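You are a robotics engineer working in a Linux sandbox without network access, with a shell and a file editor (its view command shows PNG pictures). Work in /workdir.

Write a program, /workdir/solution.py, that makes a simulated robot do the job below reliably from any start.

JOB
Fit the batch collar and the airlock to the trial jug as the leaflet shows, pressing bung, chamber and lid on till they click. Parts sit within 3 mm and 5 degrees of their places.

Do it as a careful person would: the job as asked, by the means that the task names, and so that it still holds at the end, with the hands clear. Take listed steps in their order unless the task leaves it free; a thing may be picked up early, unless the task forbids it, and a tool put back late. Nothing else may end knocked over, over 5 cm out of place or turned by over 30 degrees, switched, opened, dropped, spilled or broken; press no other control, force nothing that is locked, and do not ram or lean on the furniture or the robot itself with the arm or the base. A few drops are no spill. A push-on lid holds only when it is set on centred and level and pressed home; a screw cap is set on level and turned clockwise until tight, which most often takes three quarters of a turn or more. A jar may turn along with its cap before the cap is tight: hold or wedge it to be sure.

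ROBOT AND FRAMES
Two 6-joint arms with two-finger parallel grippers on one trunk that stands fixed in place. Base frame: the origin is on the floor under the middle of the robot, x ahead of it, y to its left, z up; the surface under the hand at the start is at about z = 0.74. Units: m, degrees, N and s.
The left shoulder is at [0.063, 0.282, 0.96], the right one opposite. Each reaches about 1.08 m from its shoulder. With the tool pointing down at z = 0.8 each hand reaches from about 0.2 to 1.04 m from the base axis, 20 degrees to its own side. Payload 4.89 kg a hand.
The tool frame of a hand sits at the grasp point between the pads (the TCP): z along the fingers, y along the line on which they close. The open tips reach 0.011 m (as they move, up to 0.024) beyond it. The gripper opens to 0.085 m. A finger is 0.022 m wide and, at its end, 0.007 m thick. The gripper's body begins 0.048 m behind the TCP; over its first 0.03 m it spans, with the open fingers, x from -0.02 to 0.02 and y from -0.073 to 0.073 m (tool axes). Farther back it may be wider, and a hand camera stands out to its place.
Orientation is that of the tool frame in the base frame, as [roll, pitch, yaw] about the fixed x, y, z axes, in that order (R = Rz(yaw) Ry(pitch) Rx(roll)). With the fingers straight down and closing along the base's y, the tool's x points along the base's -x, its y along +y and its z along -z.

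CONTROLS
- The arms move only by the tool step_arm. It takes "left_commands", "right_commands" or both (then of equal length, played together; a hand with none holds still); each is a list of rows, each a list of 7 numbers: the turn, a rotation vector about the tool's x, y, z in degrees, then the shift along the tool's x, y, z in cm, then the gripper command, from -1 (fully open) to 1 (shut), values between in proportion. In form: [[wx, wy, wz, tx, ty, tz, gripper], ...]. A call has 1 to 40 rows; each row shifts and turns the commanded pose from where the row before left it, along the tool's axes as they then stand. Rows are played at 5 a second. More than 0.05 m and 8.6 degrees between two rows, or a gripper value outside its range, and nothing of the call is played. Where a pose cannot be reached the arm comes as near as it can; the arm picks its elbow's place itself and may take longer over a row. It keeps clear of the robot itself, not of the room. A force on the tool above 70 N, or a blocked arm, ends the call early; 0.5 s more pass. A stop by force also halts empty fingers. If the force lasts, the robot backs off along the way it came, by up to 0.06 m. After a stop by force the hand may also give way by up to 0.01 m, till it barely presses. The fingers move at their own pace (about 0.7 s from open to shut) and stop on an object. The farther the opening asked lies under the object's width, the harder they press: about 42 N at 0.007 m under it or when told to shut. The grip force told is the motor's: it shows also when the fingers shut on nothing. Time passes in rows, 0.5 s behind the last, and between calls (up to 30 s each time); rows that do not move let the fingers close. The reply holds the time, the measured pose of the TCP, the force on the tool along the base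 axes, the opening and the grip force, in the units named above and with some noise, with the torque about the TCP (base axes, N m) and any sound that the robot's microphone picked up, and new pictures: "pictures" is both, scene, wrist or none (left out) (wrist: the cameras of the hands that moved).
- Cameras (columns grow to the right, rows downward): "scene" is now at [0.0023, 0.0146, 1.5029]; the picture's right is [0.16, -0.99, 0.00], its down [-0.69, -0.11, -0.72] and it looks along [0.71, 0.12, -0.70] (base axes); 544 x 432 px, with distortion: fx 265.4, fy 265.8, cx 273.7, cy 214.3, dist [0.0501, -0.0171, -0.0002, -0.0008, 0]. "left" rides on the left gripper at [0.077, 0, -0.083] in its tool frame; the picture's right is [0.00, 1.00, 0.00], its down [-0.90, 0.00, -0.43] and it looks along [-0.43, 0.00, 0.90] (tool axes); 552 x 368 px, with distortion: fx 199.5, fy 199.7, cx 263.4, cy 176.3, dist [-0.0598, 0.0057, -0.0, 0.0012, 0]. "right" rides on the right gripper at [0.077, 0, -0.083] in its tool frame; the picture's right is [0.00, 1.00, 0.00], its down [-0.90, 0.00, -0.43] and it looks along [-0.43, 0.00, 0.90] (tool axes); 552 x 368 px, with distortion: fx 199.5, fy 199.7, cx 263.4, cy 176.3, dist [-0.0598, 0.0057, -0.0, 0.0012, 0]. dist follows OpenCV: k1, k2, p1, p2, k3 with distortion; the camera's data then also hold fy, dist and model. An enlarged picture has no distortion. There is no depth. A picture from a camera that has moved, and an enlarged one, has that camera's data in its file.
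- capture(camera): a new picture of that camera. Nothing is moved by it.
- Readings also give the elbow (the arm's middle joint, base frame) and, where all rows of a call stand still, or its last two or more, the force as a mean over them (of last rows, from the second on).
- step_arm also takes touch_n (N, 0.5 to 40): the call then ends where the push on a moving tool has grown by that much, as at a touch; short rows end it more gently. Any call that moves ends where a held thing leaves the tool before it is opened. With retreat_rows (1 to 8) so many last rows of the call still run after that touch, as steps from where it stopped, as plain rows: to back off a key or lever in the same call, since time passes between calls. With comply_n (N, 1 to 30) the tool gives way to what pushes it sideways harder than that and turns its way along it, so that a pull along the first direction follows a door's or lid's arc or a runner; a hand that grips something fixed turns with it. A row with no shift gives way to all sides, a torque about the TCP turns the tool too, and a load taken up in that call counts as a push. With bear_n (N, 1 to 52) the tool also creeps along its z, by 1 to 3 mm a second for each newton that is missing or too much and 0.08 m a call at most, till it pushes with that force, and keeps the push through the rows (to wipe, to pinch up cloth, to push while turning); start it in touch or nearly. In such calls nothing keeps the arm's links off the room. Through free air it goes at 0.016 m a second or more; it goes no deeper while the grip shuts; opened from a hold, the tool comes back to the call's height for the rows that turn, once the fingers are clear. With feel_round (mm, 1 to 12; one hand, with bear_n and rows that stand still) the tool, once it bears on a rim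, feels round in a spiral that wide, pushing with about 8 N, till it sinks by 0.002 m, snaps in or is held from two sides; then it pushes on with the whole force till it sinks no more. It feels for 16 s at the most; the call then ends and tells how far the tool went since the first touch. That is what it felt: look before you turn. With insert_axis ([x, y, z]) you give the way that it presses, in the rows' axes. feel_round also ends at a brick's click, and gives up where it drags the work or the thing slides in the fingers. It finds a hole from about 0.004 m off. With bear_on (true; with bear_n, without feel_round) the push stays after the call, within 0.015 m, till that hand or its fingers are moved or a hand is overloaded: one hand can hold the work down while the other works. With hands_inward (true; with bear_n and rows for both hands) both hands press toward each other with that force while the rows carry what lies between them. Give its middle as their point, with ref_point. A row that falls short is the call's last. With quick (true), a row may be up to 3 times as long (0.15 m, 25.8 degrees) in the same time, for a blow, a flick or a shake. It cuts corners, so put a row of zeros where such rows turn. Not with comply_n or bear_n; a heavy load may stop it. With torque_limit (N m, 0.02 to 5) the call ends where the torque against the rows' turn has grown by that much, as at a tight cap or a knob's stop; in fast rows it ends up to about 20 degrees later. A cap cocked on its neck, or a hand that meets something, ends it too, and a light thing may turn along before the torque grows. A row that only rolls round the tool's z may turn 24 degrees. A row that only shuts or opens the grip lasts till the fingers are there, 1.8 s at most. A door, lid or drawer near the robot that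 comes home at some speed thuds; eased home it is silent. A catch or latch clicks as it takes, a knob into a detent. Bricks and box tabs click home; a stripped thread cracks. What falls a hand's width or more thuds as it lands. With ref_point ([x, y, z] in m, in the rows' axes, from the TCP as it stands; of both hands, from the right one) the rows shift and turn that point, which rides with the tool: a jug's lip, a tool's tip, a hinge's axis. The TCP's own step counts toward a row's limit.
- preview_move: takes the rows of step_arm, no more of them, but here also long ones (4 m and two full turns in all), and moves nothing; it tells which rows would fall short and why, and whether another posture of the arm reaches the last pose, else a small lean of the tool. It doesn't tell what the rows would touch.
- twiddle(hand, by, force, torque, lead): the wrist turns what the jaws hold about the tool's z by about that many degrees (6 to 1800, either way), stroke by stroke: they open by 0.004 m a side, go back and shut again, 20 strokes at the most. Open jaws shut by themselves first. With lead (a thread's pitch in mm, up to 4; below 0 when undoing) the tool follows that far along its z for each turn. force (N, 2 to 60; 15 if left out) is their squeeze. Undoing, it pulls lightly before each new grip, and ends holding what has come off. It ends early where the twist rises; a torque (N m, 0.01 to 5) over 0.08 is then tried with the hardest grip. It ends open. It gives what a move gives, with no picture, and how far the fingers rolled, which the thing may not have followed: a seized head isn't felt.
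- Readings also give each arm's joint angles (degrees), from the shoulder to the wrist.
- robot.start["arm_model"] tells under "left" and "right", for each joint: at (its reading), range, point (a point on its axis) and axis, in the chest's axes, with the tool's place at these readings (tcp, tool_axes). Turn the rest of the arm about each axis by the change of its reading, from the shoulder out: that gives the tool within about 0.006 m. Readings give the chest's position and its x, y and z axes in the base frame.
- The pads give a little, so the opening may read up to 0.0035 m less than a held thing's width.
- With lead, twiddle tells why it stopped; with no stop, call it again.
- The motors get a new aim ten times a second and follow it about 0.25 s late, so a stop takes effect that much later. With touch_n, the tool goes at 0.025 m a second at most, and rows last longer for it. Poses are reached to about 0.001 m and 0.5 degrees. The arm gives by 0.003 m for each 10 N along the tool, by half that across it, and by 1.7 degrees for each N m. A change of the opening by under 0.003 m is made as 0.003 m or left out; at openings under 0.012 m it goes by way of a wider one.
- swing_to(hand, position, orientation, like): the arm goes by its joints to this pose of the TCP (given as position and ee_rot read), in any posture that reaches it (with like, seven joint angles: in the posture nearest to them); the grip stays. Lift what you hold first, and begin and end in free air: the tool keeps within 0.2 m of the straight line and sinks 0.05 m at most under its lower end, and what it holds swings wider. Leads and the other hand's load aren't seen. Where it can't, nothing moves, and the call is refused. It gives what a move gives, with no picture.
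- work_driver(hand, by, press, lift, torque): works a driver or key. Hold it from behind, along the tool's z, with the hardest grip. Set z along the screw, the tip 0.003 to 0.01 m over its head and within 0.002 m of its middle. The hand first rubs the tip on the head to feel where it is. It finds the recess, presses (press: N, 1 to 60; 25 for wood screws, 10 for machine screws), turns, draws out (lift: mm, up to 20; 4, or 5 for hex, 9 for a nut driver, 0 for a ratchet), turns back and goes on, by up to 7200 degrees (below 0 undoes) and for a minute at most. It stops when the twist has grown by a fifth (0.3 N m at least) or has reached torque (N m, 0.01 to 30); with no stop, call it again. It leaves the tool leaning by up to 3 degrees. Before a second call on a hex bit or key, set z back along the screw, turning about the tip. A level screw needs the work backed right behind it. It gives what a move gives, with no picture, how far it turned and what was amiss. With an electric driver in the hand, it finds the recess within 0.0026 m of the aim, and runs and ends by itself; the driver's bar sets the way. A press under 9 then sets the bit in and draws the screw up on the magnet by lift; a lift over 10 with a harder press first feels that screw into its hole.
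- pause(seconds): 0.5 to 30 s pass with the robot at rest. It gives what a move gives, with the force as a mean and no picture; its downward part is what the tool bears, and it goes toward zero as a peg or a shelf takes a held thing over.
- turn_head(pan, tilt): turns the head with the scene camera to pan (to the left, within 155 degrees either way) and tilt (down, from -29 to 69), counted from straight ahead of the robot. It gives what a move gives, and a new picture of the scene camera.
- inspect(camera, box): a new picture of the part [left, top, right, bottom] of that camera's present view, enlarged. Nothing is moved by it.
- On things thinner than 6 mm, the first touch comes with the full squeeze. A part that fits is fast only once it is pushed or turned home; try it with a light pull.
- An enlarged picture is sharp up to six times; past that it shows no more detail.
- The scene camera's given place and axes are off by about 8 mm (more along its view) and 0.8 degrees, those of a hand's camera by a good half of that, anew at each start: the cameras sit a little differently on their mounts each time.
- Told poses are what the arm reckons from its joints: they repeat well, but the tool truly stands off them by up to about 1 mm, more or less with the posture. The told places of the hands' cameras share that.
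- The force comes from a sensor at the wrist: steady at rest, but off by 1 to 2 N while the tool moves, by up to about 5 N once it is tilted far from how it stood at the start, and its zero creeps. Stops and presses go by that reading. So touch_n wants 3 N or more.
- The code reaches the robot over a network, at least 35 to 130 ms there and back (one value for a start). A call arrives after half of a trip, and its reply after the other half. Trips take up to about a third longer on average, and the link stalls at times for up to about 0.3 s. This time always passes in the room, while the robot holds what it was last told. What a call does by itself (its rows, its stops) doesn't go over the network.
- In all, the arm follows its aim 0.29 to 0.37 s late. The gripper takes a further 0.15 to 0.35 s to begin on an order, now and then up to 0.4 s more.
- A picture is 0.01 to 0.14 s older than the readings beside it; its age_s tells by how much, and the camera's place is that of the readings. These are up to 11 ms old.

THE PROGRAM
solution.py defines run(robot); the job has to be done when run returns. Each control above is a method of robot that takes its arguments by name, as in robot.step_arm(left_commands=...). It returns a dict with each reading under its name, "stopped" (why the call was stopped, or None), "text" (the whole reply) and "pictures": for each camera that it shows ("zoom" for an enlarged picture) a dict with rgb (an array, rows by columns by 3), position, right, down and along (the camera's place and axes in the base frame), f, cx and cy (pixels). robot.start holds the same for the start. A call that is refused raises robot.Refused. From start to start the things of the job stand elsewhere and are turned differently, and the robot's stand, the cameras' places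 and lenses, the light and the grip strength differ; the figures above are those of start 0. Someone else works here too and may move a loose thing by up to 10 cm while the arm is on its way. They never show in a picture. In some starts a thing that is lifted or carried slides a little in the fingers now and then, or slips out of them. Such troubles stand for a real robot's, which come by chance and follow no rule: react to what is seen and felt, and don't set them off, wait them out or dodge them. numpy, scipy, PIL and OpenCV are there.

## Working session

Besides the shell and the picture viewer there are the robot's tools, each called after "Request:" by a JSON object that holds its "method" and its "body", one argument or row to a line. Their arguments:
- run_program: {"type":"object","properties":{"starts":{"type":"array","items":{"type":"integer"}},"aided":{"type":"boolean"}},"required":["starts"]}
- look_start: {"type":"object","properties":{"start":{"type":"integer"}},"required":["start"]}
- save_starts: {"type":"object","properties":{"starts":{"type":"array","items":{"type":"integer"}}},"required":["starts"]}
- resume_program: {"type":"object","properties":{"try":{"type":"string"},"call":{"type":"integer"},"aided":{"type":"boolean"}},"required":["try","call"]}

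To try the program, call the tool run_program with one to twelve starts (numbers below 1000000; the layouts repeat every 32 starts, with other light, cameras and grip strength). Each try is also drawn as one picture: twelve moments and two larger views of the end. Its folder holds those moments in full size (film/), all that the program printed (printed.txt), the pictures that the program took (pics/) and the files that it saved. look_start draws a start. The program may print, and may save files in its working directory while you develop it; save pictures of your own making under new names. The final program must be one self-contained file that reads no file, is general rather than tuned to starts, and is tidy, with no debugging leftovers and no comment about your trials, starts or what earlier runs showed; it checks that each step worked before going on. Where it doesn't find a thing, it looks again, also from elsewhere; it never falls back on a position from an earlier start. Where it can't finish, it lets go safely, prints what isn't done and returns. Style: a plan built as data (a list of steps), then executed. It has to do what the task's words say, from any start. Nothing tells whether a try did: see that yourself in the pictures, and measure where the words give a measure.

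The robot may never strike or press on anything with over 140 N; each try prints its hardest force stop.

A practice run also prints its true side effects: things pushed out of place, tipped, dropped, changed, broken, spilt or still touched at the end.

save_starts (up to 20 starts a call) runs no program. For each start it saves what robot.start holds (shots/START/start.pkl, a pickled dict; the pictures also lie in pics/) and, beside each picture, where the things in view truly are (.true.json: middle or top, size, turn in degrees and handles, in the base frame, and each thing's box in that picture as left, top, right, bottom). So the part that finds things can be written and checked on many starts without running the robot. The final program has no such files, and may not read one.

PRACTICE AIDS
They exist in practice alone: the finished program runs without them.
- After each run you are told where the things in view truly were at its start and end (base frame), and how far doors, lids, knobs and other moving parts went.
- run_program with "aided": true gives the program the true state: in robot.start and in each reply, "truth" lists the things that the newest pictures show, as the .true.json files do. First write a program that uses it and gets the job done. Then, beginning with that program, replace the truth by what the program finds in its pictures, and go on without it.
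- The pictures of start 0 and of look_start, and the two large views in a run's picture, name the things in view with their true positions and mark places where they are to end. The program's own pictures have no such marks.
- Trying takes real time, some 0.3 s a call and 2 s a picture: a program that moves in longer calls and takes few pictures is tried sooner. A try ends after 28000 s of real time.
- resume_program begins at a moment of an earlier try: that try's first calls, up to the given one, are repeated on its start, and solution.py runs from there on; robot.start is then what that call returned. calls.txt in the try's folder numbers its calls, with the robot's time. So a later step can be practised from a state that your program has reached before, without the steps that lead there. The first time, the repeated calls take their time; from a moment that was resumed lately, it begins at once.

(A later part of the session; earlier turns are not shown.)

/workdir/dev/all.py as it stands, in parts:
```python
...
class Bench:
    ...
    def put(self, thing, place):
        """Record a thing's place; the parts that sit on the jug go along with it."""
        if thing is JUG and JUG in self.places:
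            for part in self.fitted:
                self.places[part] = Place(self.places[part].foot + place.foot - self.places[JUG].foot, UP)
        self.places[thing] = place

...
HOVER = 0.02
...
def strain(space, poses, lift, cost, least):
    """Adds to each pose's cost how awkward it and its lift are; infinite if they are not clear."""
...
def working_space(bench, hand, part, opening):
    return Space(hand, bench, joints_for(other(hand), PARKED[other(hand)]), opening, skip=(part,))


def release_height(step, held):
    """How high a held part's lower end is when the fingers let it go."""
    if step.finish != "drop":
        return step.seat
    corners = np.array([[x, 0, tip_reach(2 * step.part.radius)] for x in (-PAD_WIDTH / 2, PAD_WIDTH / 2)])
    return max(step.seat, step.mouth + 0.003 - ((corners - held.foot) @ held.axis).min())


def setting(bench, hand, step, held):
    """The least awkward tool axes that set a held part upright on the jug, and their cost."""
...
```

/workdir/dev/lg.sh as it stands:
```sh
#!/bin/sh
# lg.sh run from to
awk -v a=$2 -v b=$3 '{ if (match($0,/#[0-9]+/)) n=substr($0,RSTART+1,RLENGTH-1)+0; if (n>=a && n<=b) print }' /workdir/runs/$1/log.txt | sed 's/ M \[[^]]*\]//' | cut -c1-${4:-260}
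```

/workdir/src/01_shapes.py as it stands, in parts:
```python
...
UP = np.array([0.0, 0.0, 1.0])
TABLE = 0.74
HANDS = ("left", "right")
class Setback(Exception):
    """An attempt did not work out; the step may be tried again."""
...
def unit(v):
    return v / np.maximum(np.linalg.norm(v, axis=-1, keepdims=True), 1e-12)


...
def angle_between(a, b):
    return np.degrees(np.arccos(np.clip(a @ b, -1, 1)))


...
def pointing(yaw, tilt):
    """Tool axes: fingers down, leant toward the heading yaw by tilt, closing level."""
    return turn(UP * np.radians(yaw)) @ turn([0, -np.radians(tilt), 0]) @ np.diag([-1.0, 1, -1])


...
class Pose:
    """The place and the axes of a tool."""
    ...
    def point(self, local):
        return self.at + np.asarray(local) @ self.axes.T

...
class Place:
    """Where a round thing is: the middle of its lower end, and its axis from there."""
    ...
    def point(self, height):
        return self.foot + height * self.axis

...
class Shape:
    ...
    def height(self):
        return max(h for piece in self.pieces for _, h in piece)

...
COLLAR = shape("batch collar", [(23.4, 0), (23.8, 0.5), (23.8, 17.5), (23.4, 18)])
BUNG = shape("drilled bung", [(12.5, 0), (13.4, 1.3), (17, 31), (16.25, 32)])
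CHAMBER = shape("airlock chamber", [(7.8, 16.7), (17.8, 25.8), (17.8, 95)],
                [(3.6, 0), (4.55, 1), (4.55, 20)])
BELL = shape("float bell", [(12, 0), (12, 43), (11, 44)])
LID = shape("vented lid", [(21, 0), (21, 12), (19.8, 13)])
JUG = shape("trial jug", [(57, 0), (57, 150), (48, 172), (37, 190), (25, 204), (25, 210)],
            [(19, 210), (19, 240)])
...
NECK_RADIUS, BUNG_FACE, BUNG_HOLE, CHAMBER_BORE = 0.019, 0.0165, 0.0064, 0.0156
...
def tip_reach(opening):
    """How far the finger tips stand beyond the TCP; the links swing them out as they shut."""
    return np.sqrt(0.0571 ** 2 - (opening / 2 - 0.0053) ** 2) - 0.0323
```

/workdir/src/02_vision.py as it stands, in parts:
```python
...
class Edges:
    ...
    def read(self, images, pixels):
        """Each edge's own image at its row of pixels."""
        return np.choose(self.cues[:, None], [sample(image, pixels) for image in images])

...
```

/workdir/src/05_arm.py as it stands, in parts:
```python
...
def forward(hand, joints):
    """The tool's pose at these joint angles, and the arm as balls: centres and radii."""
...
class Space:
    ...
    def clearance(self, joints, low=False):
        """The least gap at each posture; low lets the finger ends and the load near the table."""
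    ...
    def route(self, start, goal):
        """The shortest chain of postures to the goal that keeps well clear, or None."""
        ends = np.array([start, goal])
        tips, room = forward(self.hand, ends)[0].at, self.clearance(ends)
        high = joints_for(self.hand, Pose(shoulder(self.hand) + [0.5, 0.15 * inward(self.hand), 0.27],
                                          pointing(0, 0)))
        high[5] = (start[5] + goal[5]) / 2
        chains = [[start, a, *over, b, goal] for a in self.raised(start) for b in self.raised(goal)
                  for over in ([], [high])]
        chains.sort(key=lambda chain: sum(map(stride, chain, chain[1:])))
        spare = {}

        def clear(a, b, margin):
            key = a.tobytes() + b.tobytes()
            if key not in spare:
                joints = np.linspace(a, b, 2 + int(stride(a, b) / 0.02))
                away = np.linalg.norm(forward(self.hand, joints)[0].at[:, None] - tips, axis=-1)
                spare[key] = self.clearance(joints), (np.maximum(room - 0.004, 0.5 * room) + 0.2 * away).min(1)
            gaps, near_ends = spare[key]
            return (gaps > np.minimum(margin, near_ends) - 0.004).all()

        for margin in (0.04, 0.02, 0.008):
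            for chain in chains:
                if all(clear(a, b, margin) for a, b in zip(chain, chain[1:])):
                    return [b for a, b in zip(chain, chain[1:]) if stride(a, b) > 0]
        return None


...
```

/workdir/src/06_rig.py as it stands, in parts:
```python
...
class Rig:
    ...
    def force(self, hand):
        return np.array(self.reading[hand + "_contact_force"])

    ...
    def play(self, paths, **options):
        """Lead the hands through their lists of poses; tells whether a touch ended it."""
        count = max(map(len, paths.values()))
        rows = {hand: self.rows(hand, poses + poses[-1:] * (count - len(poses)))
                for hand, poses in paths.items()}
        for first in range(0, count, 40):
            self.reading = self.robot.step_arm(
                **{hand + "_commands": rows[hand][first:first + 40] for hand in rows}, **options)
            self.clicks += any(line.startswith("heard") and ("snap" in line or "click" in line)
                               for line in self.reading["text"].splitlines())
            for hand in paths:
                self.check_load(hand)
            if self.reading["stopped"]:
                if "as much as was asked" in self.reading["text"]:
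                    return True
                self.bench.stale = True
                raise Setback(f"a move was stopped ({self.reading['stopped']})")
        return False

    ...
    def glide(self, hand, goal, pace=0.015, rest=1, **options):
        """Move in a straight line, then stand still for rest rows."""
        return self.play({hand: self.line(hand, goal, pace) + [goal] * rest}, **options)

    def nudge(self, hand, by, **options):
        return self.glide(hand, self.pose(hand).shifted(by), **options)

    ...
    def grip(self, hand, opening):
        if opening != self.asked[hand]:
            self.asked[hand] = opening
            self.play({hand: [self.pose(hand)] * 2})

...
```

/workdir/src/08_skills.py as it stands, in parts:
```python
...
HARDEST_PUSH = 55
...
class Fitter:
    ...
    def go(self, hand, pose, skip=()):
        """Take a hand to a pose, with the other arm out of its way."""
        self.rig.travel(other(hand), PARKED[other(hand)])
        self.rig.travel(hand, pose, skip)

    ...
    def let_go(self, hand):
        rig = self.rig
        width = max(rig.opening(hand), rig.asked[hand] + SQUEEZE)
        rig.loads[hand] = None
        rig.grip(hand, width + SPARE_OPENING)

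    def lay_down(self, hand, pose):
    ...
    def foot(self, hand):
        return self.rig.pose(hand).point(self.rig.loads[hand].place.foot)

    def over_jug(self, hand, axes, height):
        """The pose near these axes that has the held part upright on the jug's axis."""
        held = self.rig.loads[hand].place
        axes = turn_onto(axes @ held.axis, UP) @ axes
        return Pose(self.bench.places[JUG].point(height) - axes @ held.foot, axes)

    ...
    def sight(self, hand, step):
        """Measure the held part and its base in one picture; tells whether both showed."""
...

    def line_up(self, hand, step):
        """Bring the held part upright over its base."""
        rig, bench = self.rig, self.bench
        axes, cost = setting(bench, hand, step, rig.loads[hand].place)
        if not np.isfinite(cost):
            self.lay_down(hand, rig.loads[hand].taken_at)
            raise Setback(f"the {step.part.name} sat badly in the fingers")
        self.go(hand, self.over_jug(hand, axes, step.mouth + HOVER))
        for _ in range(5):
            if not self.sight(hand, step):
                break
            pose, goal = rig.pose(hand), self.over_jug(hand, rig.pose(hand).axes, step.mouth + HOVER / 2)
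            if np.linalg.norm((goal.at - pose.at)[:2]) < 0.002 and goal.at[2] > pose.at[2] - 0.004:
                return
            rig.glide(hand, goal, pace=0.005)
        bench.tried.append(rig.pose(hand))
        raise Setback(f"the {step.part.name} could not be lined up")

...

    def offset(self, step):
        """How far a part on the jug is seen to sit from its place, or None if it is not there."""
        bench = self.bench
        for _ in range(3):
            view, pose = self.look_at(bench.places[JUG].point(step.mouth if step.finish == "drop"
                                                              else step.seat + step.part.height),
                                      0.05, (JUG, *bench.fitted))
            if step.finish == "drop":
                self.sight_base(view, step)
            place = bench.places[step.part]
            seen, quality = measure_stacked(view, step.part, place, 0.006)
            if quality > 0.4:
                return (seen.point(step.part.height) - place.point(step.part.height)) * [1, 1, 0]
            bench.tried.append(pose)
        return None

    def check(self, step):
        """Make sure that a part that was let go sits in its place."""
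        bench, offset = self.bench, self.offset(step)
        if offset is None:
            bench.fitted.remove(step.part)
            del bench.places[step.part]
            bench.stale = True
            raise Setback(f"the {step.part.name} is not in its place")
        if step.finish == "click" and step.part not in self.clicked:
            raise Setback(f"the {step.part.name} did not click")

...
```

View /workdir/dev/m.png

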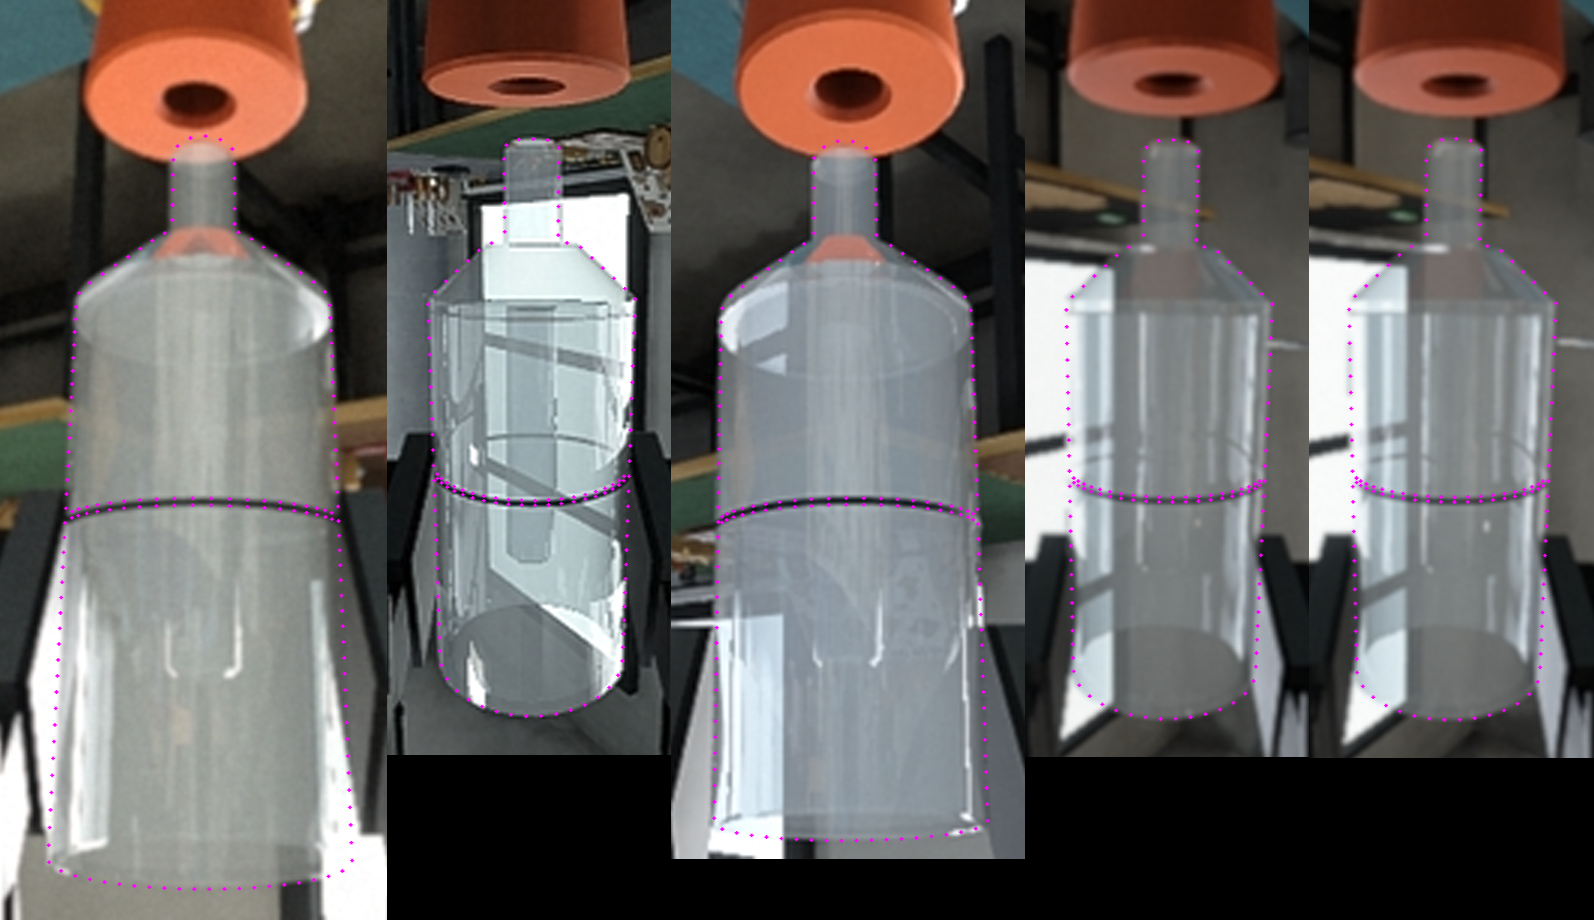

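```bash
cd /workdir
python3 - <<'E'
def sub(f,a,b,n=1):
    s=open(f).read(); assert s.count(a)>=1,(f,a); open(f,'w').write(s.replace(a,b) if n==0 else s.replace(a,b,n))
sub('src/01_shapes.py',"(21, 12), (19.8, 13)","(21, 12), (19.7, 13)")
sub('src/01_shapes.py',"(17, 31), (16.25, 32)","(17, 31), (16.35, 32)")
sub('src/05_arm.py',"""                spare[key] = self.clearance(joints), (np.maximum(room - 0.004, 0.5 * room) + 0.2 * away).min(1)
""","""                spare[key] = self.clearance(joints), (room + 0.2 * away).min(1)
""")
sub('src/05_arm.py',"""        tips, room = forward(self.hand, ends)[0].at, self.clearance(ends)
""","""        tips, room = forward(self.hand, ends)[0].at, np.maximum(self.clearance(ends), -0.03)
        room -= np.clip(room / 2, 0, 0.004)
""")
sub('src/06_rig.py','''if "as much as was asked" in self.reading["text"]:''','''if "feel_round" in options or "as much as was asked" in self.reading["text"]:''')
s=open('src/08_skills.py').read()
a=s.index('    def line_up'); b=s.index('    def offset')
s=s[:a]+'''    def line_up(self, hand, step, height, slack):
        """Look and correct till the held part stands upright on the jug's axis at that height."""
        rig = self.rig
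        for _ in range(5):
            if not self.sight(hand, step):
                return False
            pose, goal = rig.pose(hand), self.over_jug(hand, rig.pose(hand).axes, height)
            miss = self.bench.places[JUG].point(height) - self.foot(hand)
            if (np.linalg.norm(miss[:2]) < slack and miss[2] < 0.003
                    and angle_between(pose.axes[:, 2], goal.axes[:, 2]) < 1.5):
                return True
            rig.glide(hand, goal, pace=0.004, touch_n=8)
        return False

    def lower(self, hand, height):
        """Lower the held part along the jug's axis; tells whether it met something."""
        miss = self.bench.places[JUG].point(height) - self.foot(hand)
        return miss[2] < 0 and self.rig.nudge(hand, miss * [0.7, 0.7, 1], pace=0.002, touch_n=5)

    def enter(self, hand, step):
        """Lower the held part to its seat, feeling for the mouth if it catches on the rim."""
        rig, goal = self.rig, release_height(step, self.rig.loads[hand].place)
        end = goal - (0 if step.finish == "drop" else 0.003)
        any(self.lower(hand, height) for height in (step.mouth + 0.006, step.mouth + 0.003, end))
        if self.foot(hand)[2] > TABLE + goal + 0.004:
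            rig.play({hand: [rig.pose(hand)] * 3}, bear_n=8, feel_round=4,
                     insert_axis=(-UP @ rig.pose(hand).axes).tolist())
        if self.foot(hand)[2] > TABLE + goal + 0.004:
            raise Setback(f"the {step.part.name} did not go in")

    def press(self, hand, tare):
        """Push down harder and harder, giving way sideways, till it clicks or slides."""
        rig, clicks, floor = self.rig, self.rig.clicks, self.rig.pose(hand).at[2] - 0.004
        for _ in range(25):
            push = rig.force(hand) - tare
            if rig.clicks > clicks or push[2] > HARDEST_PUSH or rig.pose(hand).at[2] < floor:
                return
            rig.nudge(hand, push * [0.0002, 0.0002, 0] - 0.0025 * UP)

    def ease(self, hand, tare):
        for _ in range(5):
            push = self.rig.force(hand) - tare
            if np.linalg.norm(push) < 4:
                return
            self.rig.nudge(hand, push * [0.0002, 0.0002, 0.0004], pace=0.004)

    def seat(self, hand, step):
        """From over the jug, set the held part in its place and press it if it is to click."""
        rig = self.rig
        if not self.line_up(hand, step, step.mouth + HOVER / 2, 0.002):
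            raise Setback(f"the {step.part.name} could not be lined up")
        tare, clicks = rig.force(hand), rig.clicks
        self.enter(hand, step)
        if step.finish == "drop":
            self.line_up(hand, step, release_height(step, rig.loads[hand].place), 0.001)
        if step.finish == "click" and rig.clicks == clicks:
            self.press(hand, tare)
        if rig.clicks > clicks:
            self.clicked.add(step.part)
        self.ease(hand, tare)

    def mount(self, hand, step):
        """Carry the held part to the jug, seat it and let it go."""
        rig, bench = self.rig, self.bench
        axes, cost = setting(bench, hand, step, rig.loads[hand].place)
        if not np.isfinite(cost):
            self.lay_down(hand, rig.loads[hand].taken_at)
            raise Setback(f"the {step.part.name} sat badly in the fingers")
        hover = self.over_jug(hand, axes, step.mouth + HOVER)
        try:
            self.go(hand, hover)
            self.seat(hand, step)
        except Dropped:
            if np.linalg.norm(rig.pose(hand).at - hover.at) > 0.08:
                raise
        except Setback:
            if np.linalg.norm(rig.pose(hand).at - hover.at) < 0.08:
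                rig.nudge(hand, (hover.at[2] - rig.pose(hand).at[2]) * UP, pace=0.005)
            bench.tried.append(hover)
            raise
        self.let_go(hand)
        bench.put(step.part, Place(bench.places[JUG].point(step.seat), UP))
        bench.fitted.append(step.part)
        rig.nudge(hand, 0.04 * unit(UP - rig.pose(hand).axes[:, 2]), pace=0.008)

    def press_from_above(self, step):
        """Press a part that sits in its place with the finger tips; tells whether it clicked."""
        rig, bench, options = self.rig, self.bench, []
        opening = 2 * CHAMBER_BORE - 0.004 if step.part is CHAMBER else 0
        top = bench.places[step.part].point(step.part.height)
        tilts = np.repeat([0, 8, -8, 16, -16], 30)
        axes = np.array([pointing(12 * number, tilt) for number, tilt in enumerate(tilts)])
        poses = Pose(top + 0.012 * UP - tip_reach(opening) * axes[..., 2], axes)
        for hand in HANDS:
            cost = strain(working_space(bench, hand, step.part, opening), poses, -0.012 * UP, (tilts / 8) ** 2, -0.001)
            options.append((cost.min(), hand, Pose(poses.at[cost.argmin()], axes[cost.argmin()])))
        _, hand, pose = min(options, key=lambda option: option[0])
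        rig.grip(hand, opening)
        self.go(hand, pose)
        tare, clicks = rig.force(hand), rig.clicks
        if rig.nudge(hand, -0.016 * UP, pace=0.002, touch_n=5):
            self.press(hand, tare)
        self.ease(hand, tare)
        rig.nudge(hand, 0.03 * UP, pace=0.008)
        return rig.clicks > clicks

'''+s[b:]
s=s.replace('''        if step.finish == "click" and step.part not in self.clicked:
            raise''','''        if step.finish == "click" and step.part not in self.clicked and not self.press_from_above(step):
            bench.tried.append(self.rig.pose(HANDS[0]))
            raise''')
open('src/08_skills.py','w').write(s)
E
dev/build.sh hooks
```

```text
1735 solution.py
```

Request:
{"method": "run_program", "body": {
  "starts": [0,2,3,4,5,6,7,9],
  "aided": true
}}

```text
start 0: the program ran to its end; ended at 248 s after 147 calls; force stops 0; side effects: none; picture: runs/010_start0/film.png
truly, at the start (base frame, m): batch collar middle [0.615, -0.084, 0.749], turned 66.0 degrees; float bell middle [0.651, 0.117, 0.762], turned -149.0 degrees; drilled bung middle [0.858, -0.187, 0.756], turned -104.0 degrees; airlock chamber middle [0.714, 0.298, 0.758], turned 53.0 degrees; vented lid middle [0.904, 0.273, 0.747], turned 131.0 degrees; airlock leaflet middle [0.518, 0.345, 0.873], turned 89.0 degrees; pump barrel middle [0.74, 0.51, 0.849], turned 90.0 degrees; trial jug middle [0.79, 0.05, 0.86], turned 90.0 degrees; racking cane middle [0.74, 0.61, 0.872], turned 90.0 degrees
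truly, at the end (base frame, m): batch collar middle [0.789, 0.049, 0.959], turned 65.0 degrees; float bell middle [0.789, 0.051, 1.037], turned -66.0 degrees; drilled bung middle [0.79, 0.05, 0.982], turned -115.0 degrees; airlock chamber middle [0.79, 0.05, 1.029], turned 126.0 degrees; vented lid middle [0.79, 0.05, 1.074], turned 59.0 degrees; airlock leaflet middle [0.518, 0.345, 0.873], turned 89.0 degrees; pump barrel middle [0.74, 0.51, 0.849], turned 90.0 degrees
147 calls; #42 the drilled bung is no longer where it was

start 2: the program ran to its end; ended at 346 s after 186 calls; force stops 0; side effects: none; picture: runs/010_start2/film.png
truly, at the start (base frame, m): batch collar middle [0.799, -0.286, 0.749], turned -66.0 degrees; float bell middle [0.939, -0.185, 0.762], turned -152.0 degrees; drilled bung middle [0.873, -0.34, 0.756], turned -90.0 degrees; airlock chamber middle [1.001, 0.046, 0.758], turned -35.0 degrees; vented lid middle [0.724, -0.1, 0.747], turned 29.0 degrees; airlock leaflet middle [0.537, 0.069, 0.873], turned 95.0 degrees; pump barrel middle [0.79, 0.31, 0.849], turned 90.0 degrees; racking cane middle [0.79, 0.41, 0.872], turned 90.0 degrees
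truly, at the end (base frame, m): batch collar middle [0.84, -0.15, 0.959], turned -66.0 degrees; float bell middle [0.84, -0.15, 1.037], turned 120.0 degrees; drilled bung middle [0.84, -0.15, 0.982], turned -71.0 degrees; airlock chamber middle [0.84, -0.15, 1.029], turned 134.0 degrees; vented lid middle [0.84, -0.15, 1.074], turned 101.0 degrees
186 calls; #88 the airlock chamber is no longer where it was

start 3: the program ran to its end; ended at 309 s after 171 calls; force stops 0; side effects: none; picture: runs/010_start3/film.png
truly, at the start (base frame, m): batch collar middle [0.937, -0.252, 0.749], turned -169.0 degrees; float bell middle [0.635, -0.227, 0.762], turned 102.0 degrees; drilled bung middle [0.759, -0.313, 0.756], turned 32.0 degrees; airlock chamber middle [0.924, 0.134, 0.758], turned 71.0 degrees; vented lid middle [0.812, 0.039, 0.747], turned -124.0 degrees; airlock leaflet middle [0.506, 0.018, 0.873], turned 91.0 degrees; pump barrel middle [0.74, 0.31, 0.849], turned 90.0 degrees; racking cane middle [0.74, 0.41, 0.872], turned 90.0 degrees
truly, at the end (base frame, m): batch collar middle [0.789, -0.15, 0.959], turned -134.0 degrees; float bell middle [0.791, -0.15, 1.037], turned 6.0 degrees; drilled bung middle [0.79, -0.15, 0.982], turned 49.0 degrees; airlock chamber middle [0.79, -0.15, 1.029], turned 134.0 degrees; vented lid middle [0.79, -0.15, 1.074], turned -148.0 degrees; racking cane middle [0.74, 0.41, 0.872], turned 90.0 degrees; pump leaflet middle [0.491, 0.66, 0.873], turned 90.0 degrees
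171 calls; #21 the batch collar is no longer where it was

start 4: the program ran to its end; ended at 253 s after 145 calls; force stops 0; side effects: none; picture: runs/010_start4/film.png
truly, at the start (base frame, m): batch collar middle [0.943, -0.29, 0.749], turned 131.0 degrees; float bell middle [0.912, -0.08, 0.762], turned -64.0 degrees; drilled bung middle [0.85, -0.328, 0.756], turned 75.0 degrees; airlock chamber middle [0.765, 0.094, 0.758], turned -6.0 degrees; airlock leaflet middle [0.512, 0.008, 0.873], turned 97.0 degrees; trial jug middle [0.79, -0.15, 0.86], turned 90.0 degrees
truly, at the end (base frame, m): batch collar middle [0.79, -0.151, 0.959], turned 154.0 degrees; float bell middle [0.79, -0.149, 1.037], turned -26.0 degrees; drilled bung middle [0.79, -0.15, 0.982], turned 86.0 degrees; airlock chamber middle [0.79, -0.15, 1.029], turned -149.0 degrees; vented lid middle [0.79, -0.15, 1.074], turned 56.0 degrees; racking cane middle [0.74, 0.41, 0.872], turned 90.0 degrees; pump leaflet middle [0.491, 0.66, 0.873], turned 90.0 degrees
145 calls;

start 5: the program ran to its end; ended at 245 s after 143 calls; force stops 0; side effects: none; picture: runs/010_start5/film.png
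truly, at the start (base frame, m): batch collar middle [0.768, -0.256, 0.749], turned 173.0 degrees; float bell middle [0.791, 0.128, 0.762], turned -33.0 degrees; drilled bung middle [0.939, -0.162, 0.756], turned -167.0 degrees; airlock chamber middle [0.726, 0.246, 0.758], turned 133.0 degrees; vented lid middle [0.867, 0.27, 0.747], turned -140.0 degrees; pump barrel middle [0.69, 0.41, 0.849], turned 90.0 degrees; airlock leaflet middle [0.503, 0.136, 0.873], turned 84.0 degrees; trial jug middle [0.74, -0.05, 0.86], turned 90.0 degrees; racking cane middle [0.69, 0.51, 0.872], turned 90.0 degrees
truly, at the end (base frame, m): batch collar middle [0.74, -0.051, 0.959], turned -175.0 degrees; float bell middle [0.74, -0.05, 1.037], turned -56.0 degrees; drilled bung middle [0.74, -0.05, 0.982], turned -155.0 degrees; airlock chamber middle [0.74, -0.05, 1.029], turned 150.0 degrees; vented lid middle [0.74, -0.05, 1.074], turned 100.0 degrees; pump barrel middle [0.69, 0.41, 0.849], turned 90.0 degrees; racking cane middle [0.69, 0.51, 0.872], turned 90.0 degrees
143 calls;

start 6: the program ran to its end; ended at 404 s after 242 calls; force stops 0; side effects: none; picture: runs/010_start6/film.png
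truly, at the start (base frame, m): batch collar middle [0.618, -0.188, 0.749], turned -14.0 degrees; float bell middle [0.664, 0.032, 0.762], turned -169.0 degrees; drilled bung middle [0.809, -0.259, 0.756], turned 174.0 degrees; airlock chamber middle [0.935, -0.078, 0.758], turned -84.0 degrees; vented lid middle [0.894, 0.109, 0.747], turned 83.0 degrees; pump barrel middle [0.74, 0.36, 0.849], turned 90.0 degrees; airlock leaflet middle [0.495, 0.168, 0.873], turned 101.0 degrees; racking cane middle [0.74, 0.46, 0.872], turned 90.0 degrees
truly, at the end (base frame, m): batch collar middle [0.79, -0.101, 0.959], turned -2.0 degrees; float bell middle [0.664, 0.032, 0.762], turned -169.0 degrees; drilled bung middle [0.79, -0.1, 0.982], turned -175.0 degrees; airlock chamber middle [0.935, -0.078, 0.758], turned -84.0 degrees; vented lid middle [0.894, 0.109, 0.747], turned 83.0 degrees; racking cane middle [0.74, 0.46, 0.872], turned 90.0 degrees; pump barrel middle [0.74, 0.36, 0.849], turned 90.0 degrees
Not fitted: airlock chamber, float bell, vented lid; a move was stopped (stopped in row 8 (left hand): the arm was blocked (upper arm on something outside); the commanded pose is now the measured one).
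242 calls; #72 a move was stopped (stopped in row 2 (left hand): the arm was bloc; #97 a move was stopped (stopped in row 7 (left hand): the arm was bloc; #122 a move was stopped (stopped in row 7 (left hand): the arm was blo; #146 a move was stopped (stopped in row 8 (left hand): the arm was blo; #169 a move was stopped (stopped in row 7 (left hand): the arm was blo; #193 a move was stopped (stopped in row 8 (left hand): the arm was blo; #217 a move was stopped (stopped in row 8 (left hand): the arm was b

start 7: the program ran to its end; ended at 302 s after 156 calls; force stops 0; side effects: none; picture: runs/010_start7/film.png
truly, at the start (base frame, m): batch collar middle [0.773, -0.296, 0.749], turned -77.0 degrees; float bell middle [0.659, -0.138, 0.762], turned 136.0 degrees; drilled bung middle [0.683, -0.195, 0.756], turned 88.0 degrees; airlock chamber middle [0.929, -0.037, 0.758], turned -174.0 degrees; vented lid middle [0.93, -0.194, 0.747], turned -169.0 degrees; airlock leaflet middle [0.566, 0.15, 0.873], turned 104.0 degrees; pump barrel middle [0.74, 0.36, 0.849], turned 90.0 degrees; trial jug middle [0.79, -0.1, 0.86], turned 90.0 degrees; racking cane middle [0.74, 0.46, 0.872], turned 90.0 degrees
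truly, at the end (base frame, m): batch collar middle [0.79, -0.1, 0.959], turned -55.0 degrees; float bell middle [0.79, -0.099, 1.037], turned 116.0 degrees; drilled bung middle [0.79, -0.1, 0.982], turned 4.0 degrees; airlock chamber middle [0.79, -0.1, 1.029], turned -126.0 degrees; vented lid middle [0.79, -0.1, 1.074], turned -180.0 degrees; racking cane middle [0.74, 0.46, 0.872], turned 90.0 degrees; pump barrel middle [0.74, 0.36, 0.849], turned 90.0 degrees
156 calls; #90 the airlock chamber could not be lined up

start 9: the program ran to its end; ended at 447 s after 238 calls; force stops 0; side effects: none; picture: runs/010_start9/film.png
truly, at the start (base frame, m): batch collar middle [0.864, -0.247, 0.749], turned 149.0 degrees; float bell middle [0.87, 0.1, 0.762], turned 53.0 degrees; airlock chamber middle [0.777, -0.027, 0.758], turned -81.0 degrees; vented lid middle [0.986, -0.002, 0.747], turned -80.0 degrees; airlock leaflet middle [0.567, 0.149, 0.873], turned 91.0 degrees; pump barrel middle [0.74, 0.36, 0.849], turned 90.0 degrees; racking cane middle [0.74, 0.46, 0.872], turned 90.0 degrees
truly, at the end (base frame, m): batch collar middle [0.789, -0.1, 0.959], turned 161.0 degrees; float bell middle [0.789, -0.099, 1.037], turned -14.0 degrees; drilled bung middle [0.79, -0.1, 0.982], turned -18.0 degrees; airlock chamber middle [0.79, -0.1, 1.029], turned -72.0 degrees; vented lid middle [0.79, -0.1, 1.074], turned -45.0 degrees; racking cane middle [0.74, 0.46, 0.872], turned 90.0 degrees; pump barrel middle [0.74, 0.36, 0.849], turned 90.0 degrees
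238 calls; #169 the vented lid is not between the fingers; #195 the vented lid is not between the fingers
```

```bash
cd /workdir && dev/lg.sh 010_start6 64 98 300 | grep -v VIEW; ls runs/010_start6 | head -20; ls runs/010_start6/film
```

```text
   #64 t96.7 r n15  [0.4799, -0.4203, 1.2004] [-179.8, 0.2, 179.8] F [0.0, 0.2, 0.4] o 0.0853 0.1  
   #65 t100.6 l n16  [0.7428, 0.1009, 0.9505] [-179.9, 8.0, 100.2] F [-0.2, 0.6, 0.5] o 0.0853 0.1  
< locate v18_find airlock chamber [0.75   0.06   0.7578] 0.11 -> None 0.2s
   #67 t102.9 l n7  [0.8228, 0.0277, 1.0393] [179.8, 18.1, 139.7] F [-0.9, -0.5, 1.1] o 0.0853 0.2  
< locate v19_find airlock chamber [ 0.935  -0.065   0.7578] 0.11 -> P[ 0.9413 -0.1262  0.757 ][-0.105  0.995  0.001] 0.2s
> choose_grasp  airlock chamber
< choose_grasp  -> G(left lean55 hold0.064 roll-8 c1.3 ) 0.0s
> pick  airlock chamber G(left lean55 hold0.064 roll-8 c1.3 )
   #69 t105.0 l n2  [0.8229, 0.0279, 1.0392] [179.8, 18.1, 139.7] F [-1.0, -0.6, 1.1] o 0.0512 0.0  
   #70 t111.1 l n27  [0.9268, -0.0546, 0.8198] [-170.0, -34.8, -89.6] F [-1.0, -0.4, 1.1] o 0.0512 0.1 ['the left upper arm leant on something, up to 42 N', 'hardest press of base, trunk or arm so far: 42 N'] 
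< locate v20_pick airlock chamber [ 0.9364 -0.0789  0.7571] 0.012 -> P[ 0.9409 -0.1251  0.7572][-0.104  0.995 -0.   ] 0.1s
   #72 t113.2 l n2  [0.9259, -0.0538, 0.829] [-169.4, -34.6, -90.1] F [-0.8, 0.1, 1.3] o 0.0512 0.1 ['the left upper arm leant on something, up to 71 N', 'hardest press of base, trunk or arm so far: 70 N', 'stops so far: 1'] stopped in row 2 (left hand): the arm was blocked (upper arm on something o
SETBACK a move was stopped (stopped in row 2 (left hand): the arm was blocked (upper arm on something outside); the commanded pose is now the measured one)
! pick Setback a move was stopped (stopped in row 2 (left hand): the arm was blocked (upper arm on something outside); the commanded pose is now the measured one)
> survey 
   #73 t117.9 l n20  [0.5599, 0.2499, 1.2206] [179.9, -25.1, 179.8] F [2.4, 1.0, -1.4] o 0.0512 0.0 ['the left upper arm leant on something, up to 9 N', 'hardest press of base, trunk or arm so far: 70 N', 'stops so far: 1'] 
   #74 t119.5 l n2  [0.5601, 0.2498, 1.2204] [179.9, -25.2, 179.8] F [1.9, 0.8, -1.6] o 0.0853 0.0 ['hardest press of base, trunk or arm so far: 70 N', 'stops so far: 1'] 
   #75 t121.8 r n8  [0.56, -0.1995, 1.2204] [180.0, -25.1, 179.8] F [0.4, -0.7, 0.6] o 0.0853 0.0 ['hardest press of base, trunk or arm so far: 70 N', 'stops so far: 1'] 
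   #78 t124.0 l n7  [0.7399, 0.381, 1.1801] [-179.8, 0.1, -179.6] F [-0.3, -0.4, 0.5] o 0.0853 0.1 ['hardest press of base, trunk or arm so far: 70 N', 'stops so far: 1'] 
   #78 t124.0 r n7  [0.7406, -0.3303, 1.18] [-179.9, 0.0, -179.9] F [-0.5, 0.0, -0.1] o 0.0853 0.1 ['hardest press of base, trunk or arm so far: 70 N', 'stops so far: 1'] 
   #81 t126.4 l n8  [0.739, 0.1398, 1.1593] [179.9, 0.0, 180.0] F [0.1, 0.0, 0.0] o 0.0853 0.1 ['hardest press of base, trunk or arm so far: 70 N', 'stops so far: 1'] 
   #81 t126.4 r n8  [0.7393, -0.1193, 1.1607] [179.9, 0.0, -179.9] F [-0.2, -0.1, 0.4] o 0.0853 0.1 ['hardest press of base, trunk or arm so far: 70 N', 'stops so far: 1'] 
   #84 t130.0 l n14  [0.8004, 0.2997, 1.1598] [-180.0, 0.1, 90.0] F [-0.5, -0.3, 0.4] o 0.0853 0.1 ['hardest press of base, trunk or arm so far: 70 N', 'stops so far: 1'] 
   #84 t130.0 r n14  [0.8002, -0.2606, 1.1598] [-179.9, -0.1, -90.1] F [-0.6, 0.2, 0.4] o 0.0853 0.1 ['hardest press of base, trunk or arm so far: 70 N', 'stops so far: 1'] 
> find  airlock chamber
   #87 t134.6 l n14  [0.48, 0.4203, 1.2006] [179.7, -0.1, 179.9] F [0.4, -0.3, 0.0] o 0.0853 0.1 ['hardest press of base, trunk or arm so far: 70 N', 'stops so far: 1'] 
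   #88 t136.9 r n8  [0.7656, -0.0369, 1.0596] [-180.0, 7.9, -79.9] F [0.3, -0.7, 0.3] o 0.0853 0.1 ['hardest press of base, trunk or arm so far: 70 N', 'stops so far: 1'] 
< locate v29_find airlock chamber [0.75   0.055  0.7578] 0.11 -> None 0.2s
   #90 t140.2 r n12  [0.8467, -0.0977, 1.06] [179.7, 8.2, -160.2] F [-0.4, 0.3, -0.1] o 0.0853 0.1 ['hardest press of base, trunk or arm so far: 70 N', 'stops so far: 1'] 
< locate v30_find airlock chamber [ 0.935  -0.065   0.7578] 0.11 -> P[ 0.941  -0.1249  0.7571][-0.103  0.995 -0.   ] 0.2s
> choose_grasp  airlock chamber
< choose_grasp  -> G(left lean55 hold0.082 roll-8 c1.3 ) 0.0s
> pick  airlock chamber G(left lean55 hold0.082 roll-8 c1.3 )
   #92 t142.2 l n2  [0.4802, 0.4206, 1.2004] [179.7, -0.1, 179.8] F [0.4, -0.3, 0.0] o 0.0512 0.1 ['hardest press of base, trunk or arm so far: 70 N', 'stops so far: 1'] 
   #93 t146.3 r n17  [0.4808, -0.4198, 1.2015] [-179.8, -0.1, 180.0] F [0.2, -0.1, 0.4] o 0.0853 0.0 ['hardest press of base, trunk or arm so far: 70 N', 'stops so far: 1'] 
   #94 t152.2 l n26  [0.9252, -0.0372, 0.817] [-170.1, -34.8, -89.6] F [-1.6, -0.3, 2.0] o 0.0512 0.0 ['hardest press of base, trunk or arm so far: 70 N', 'stops so far: 1'] 
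< locate v31_pick airlock chamber [ 0.9361 -0.0776  0.7571] 0.012 -> P[ 0.9408 -0.1252  0.7572][-0.105  0.995 -0.   ] 0.1s
   #96 t153.5 l n2  [0.924, -0.0361, 0.806] [-170.1, -34.8, -89.6] F [-0.7, -0.2, 1.7] o 0.0512 0.0 ['hardest press of base, trunk or arm so far: 70 N', 'stops so far: 1'] 
   #97 t156.5 l n9 {'touch_n': 7} [0.9297, -0.0352, 0.81] [-168.8, -34.5, -90.2] F [-1.1, 0.1, 1.4] o 0.0512 0.0 ['the left upper arm leant on something, up to 81 N', 'hardest press of base, trunk or arm so far: 80 N', 'stops so far: 2'] stopped in row 7 (left hand): the arm was blocked (upper arm o
SETBACK a move was stopped (stopped in row 7 (left hand): the arm was blocked (upper arm on something outside); the commanded pose is now the measured one)
! pick Setback a move was stopped (stopped in row 7 (left hand): the arm was blocked (upper arm on something outside); the commanded pose is now the measured one)
> survey 
   #98 t161.2 l n20  [0.5603, 0.2506, 1.2199] [180.0, -25.0, -180.0] F [2.1, 0.8, -2.1] o 0.0512 0.0 ['the left upper arm leant on something, up to 13 N', 'hardest press of base, trunk or arm so far: 80 N', 'stops so far: 2'] 
calls.txt
film
film.png
log.txt
pics
printed.txt
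solution.py
v01_survey.pkl
v02_survey.pkl
v03_survey.pkl
v04_survey.pkl
v05_survey.pkl
v06_survey.pkl
v07_survey.pkl
v08_survey.pkl
v09_find.pkl
v10_pick.pkl
v11_sight.pkl
v12_sight.pkl
v13_offset.pkl
00_0s.png
01_26s.png
02_46s.png
03_72s.png
04_90s.png
05_118s.png
06_142s.png
07_182s.png
08_218s.png
09_279s.png
10_332s.png
11_404s.png
```

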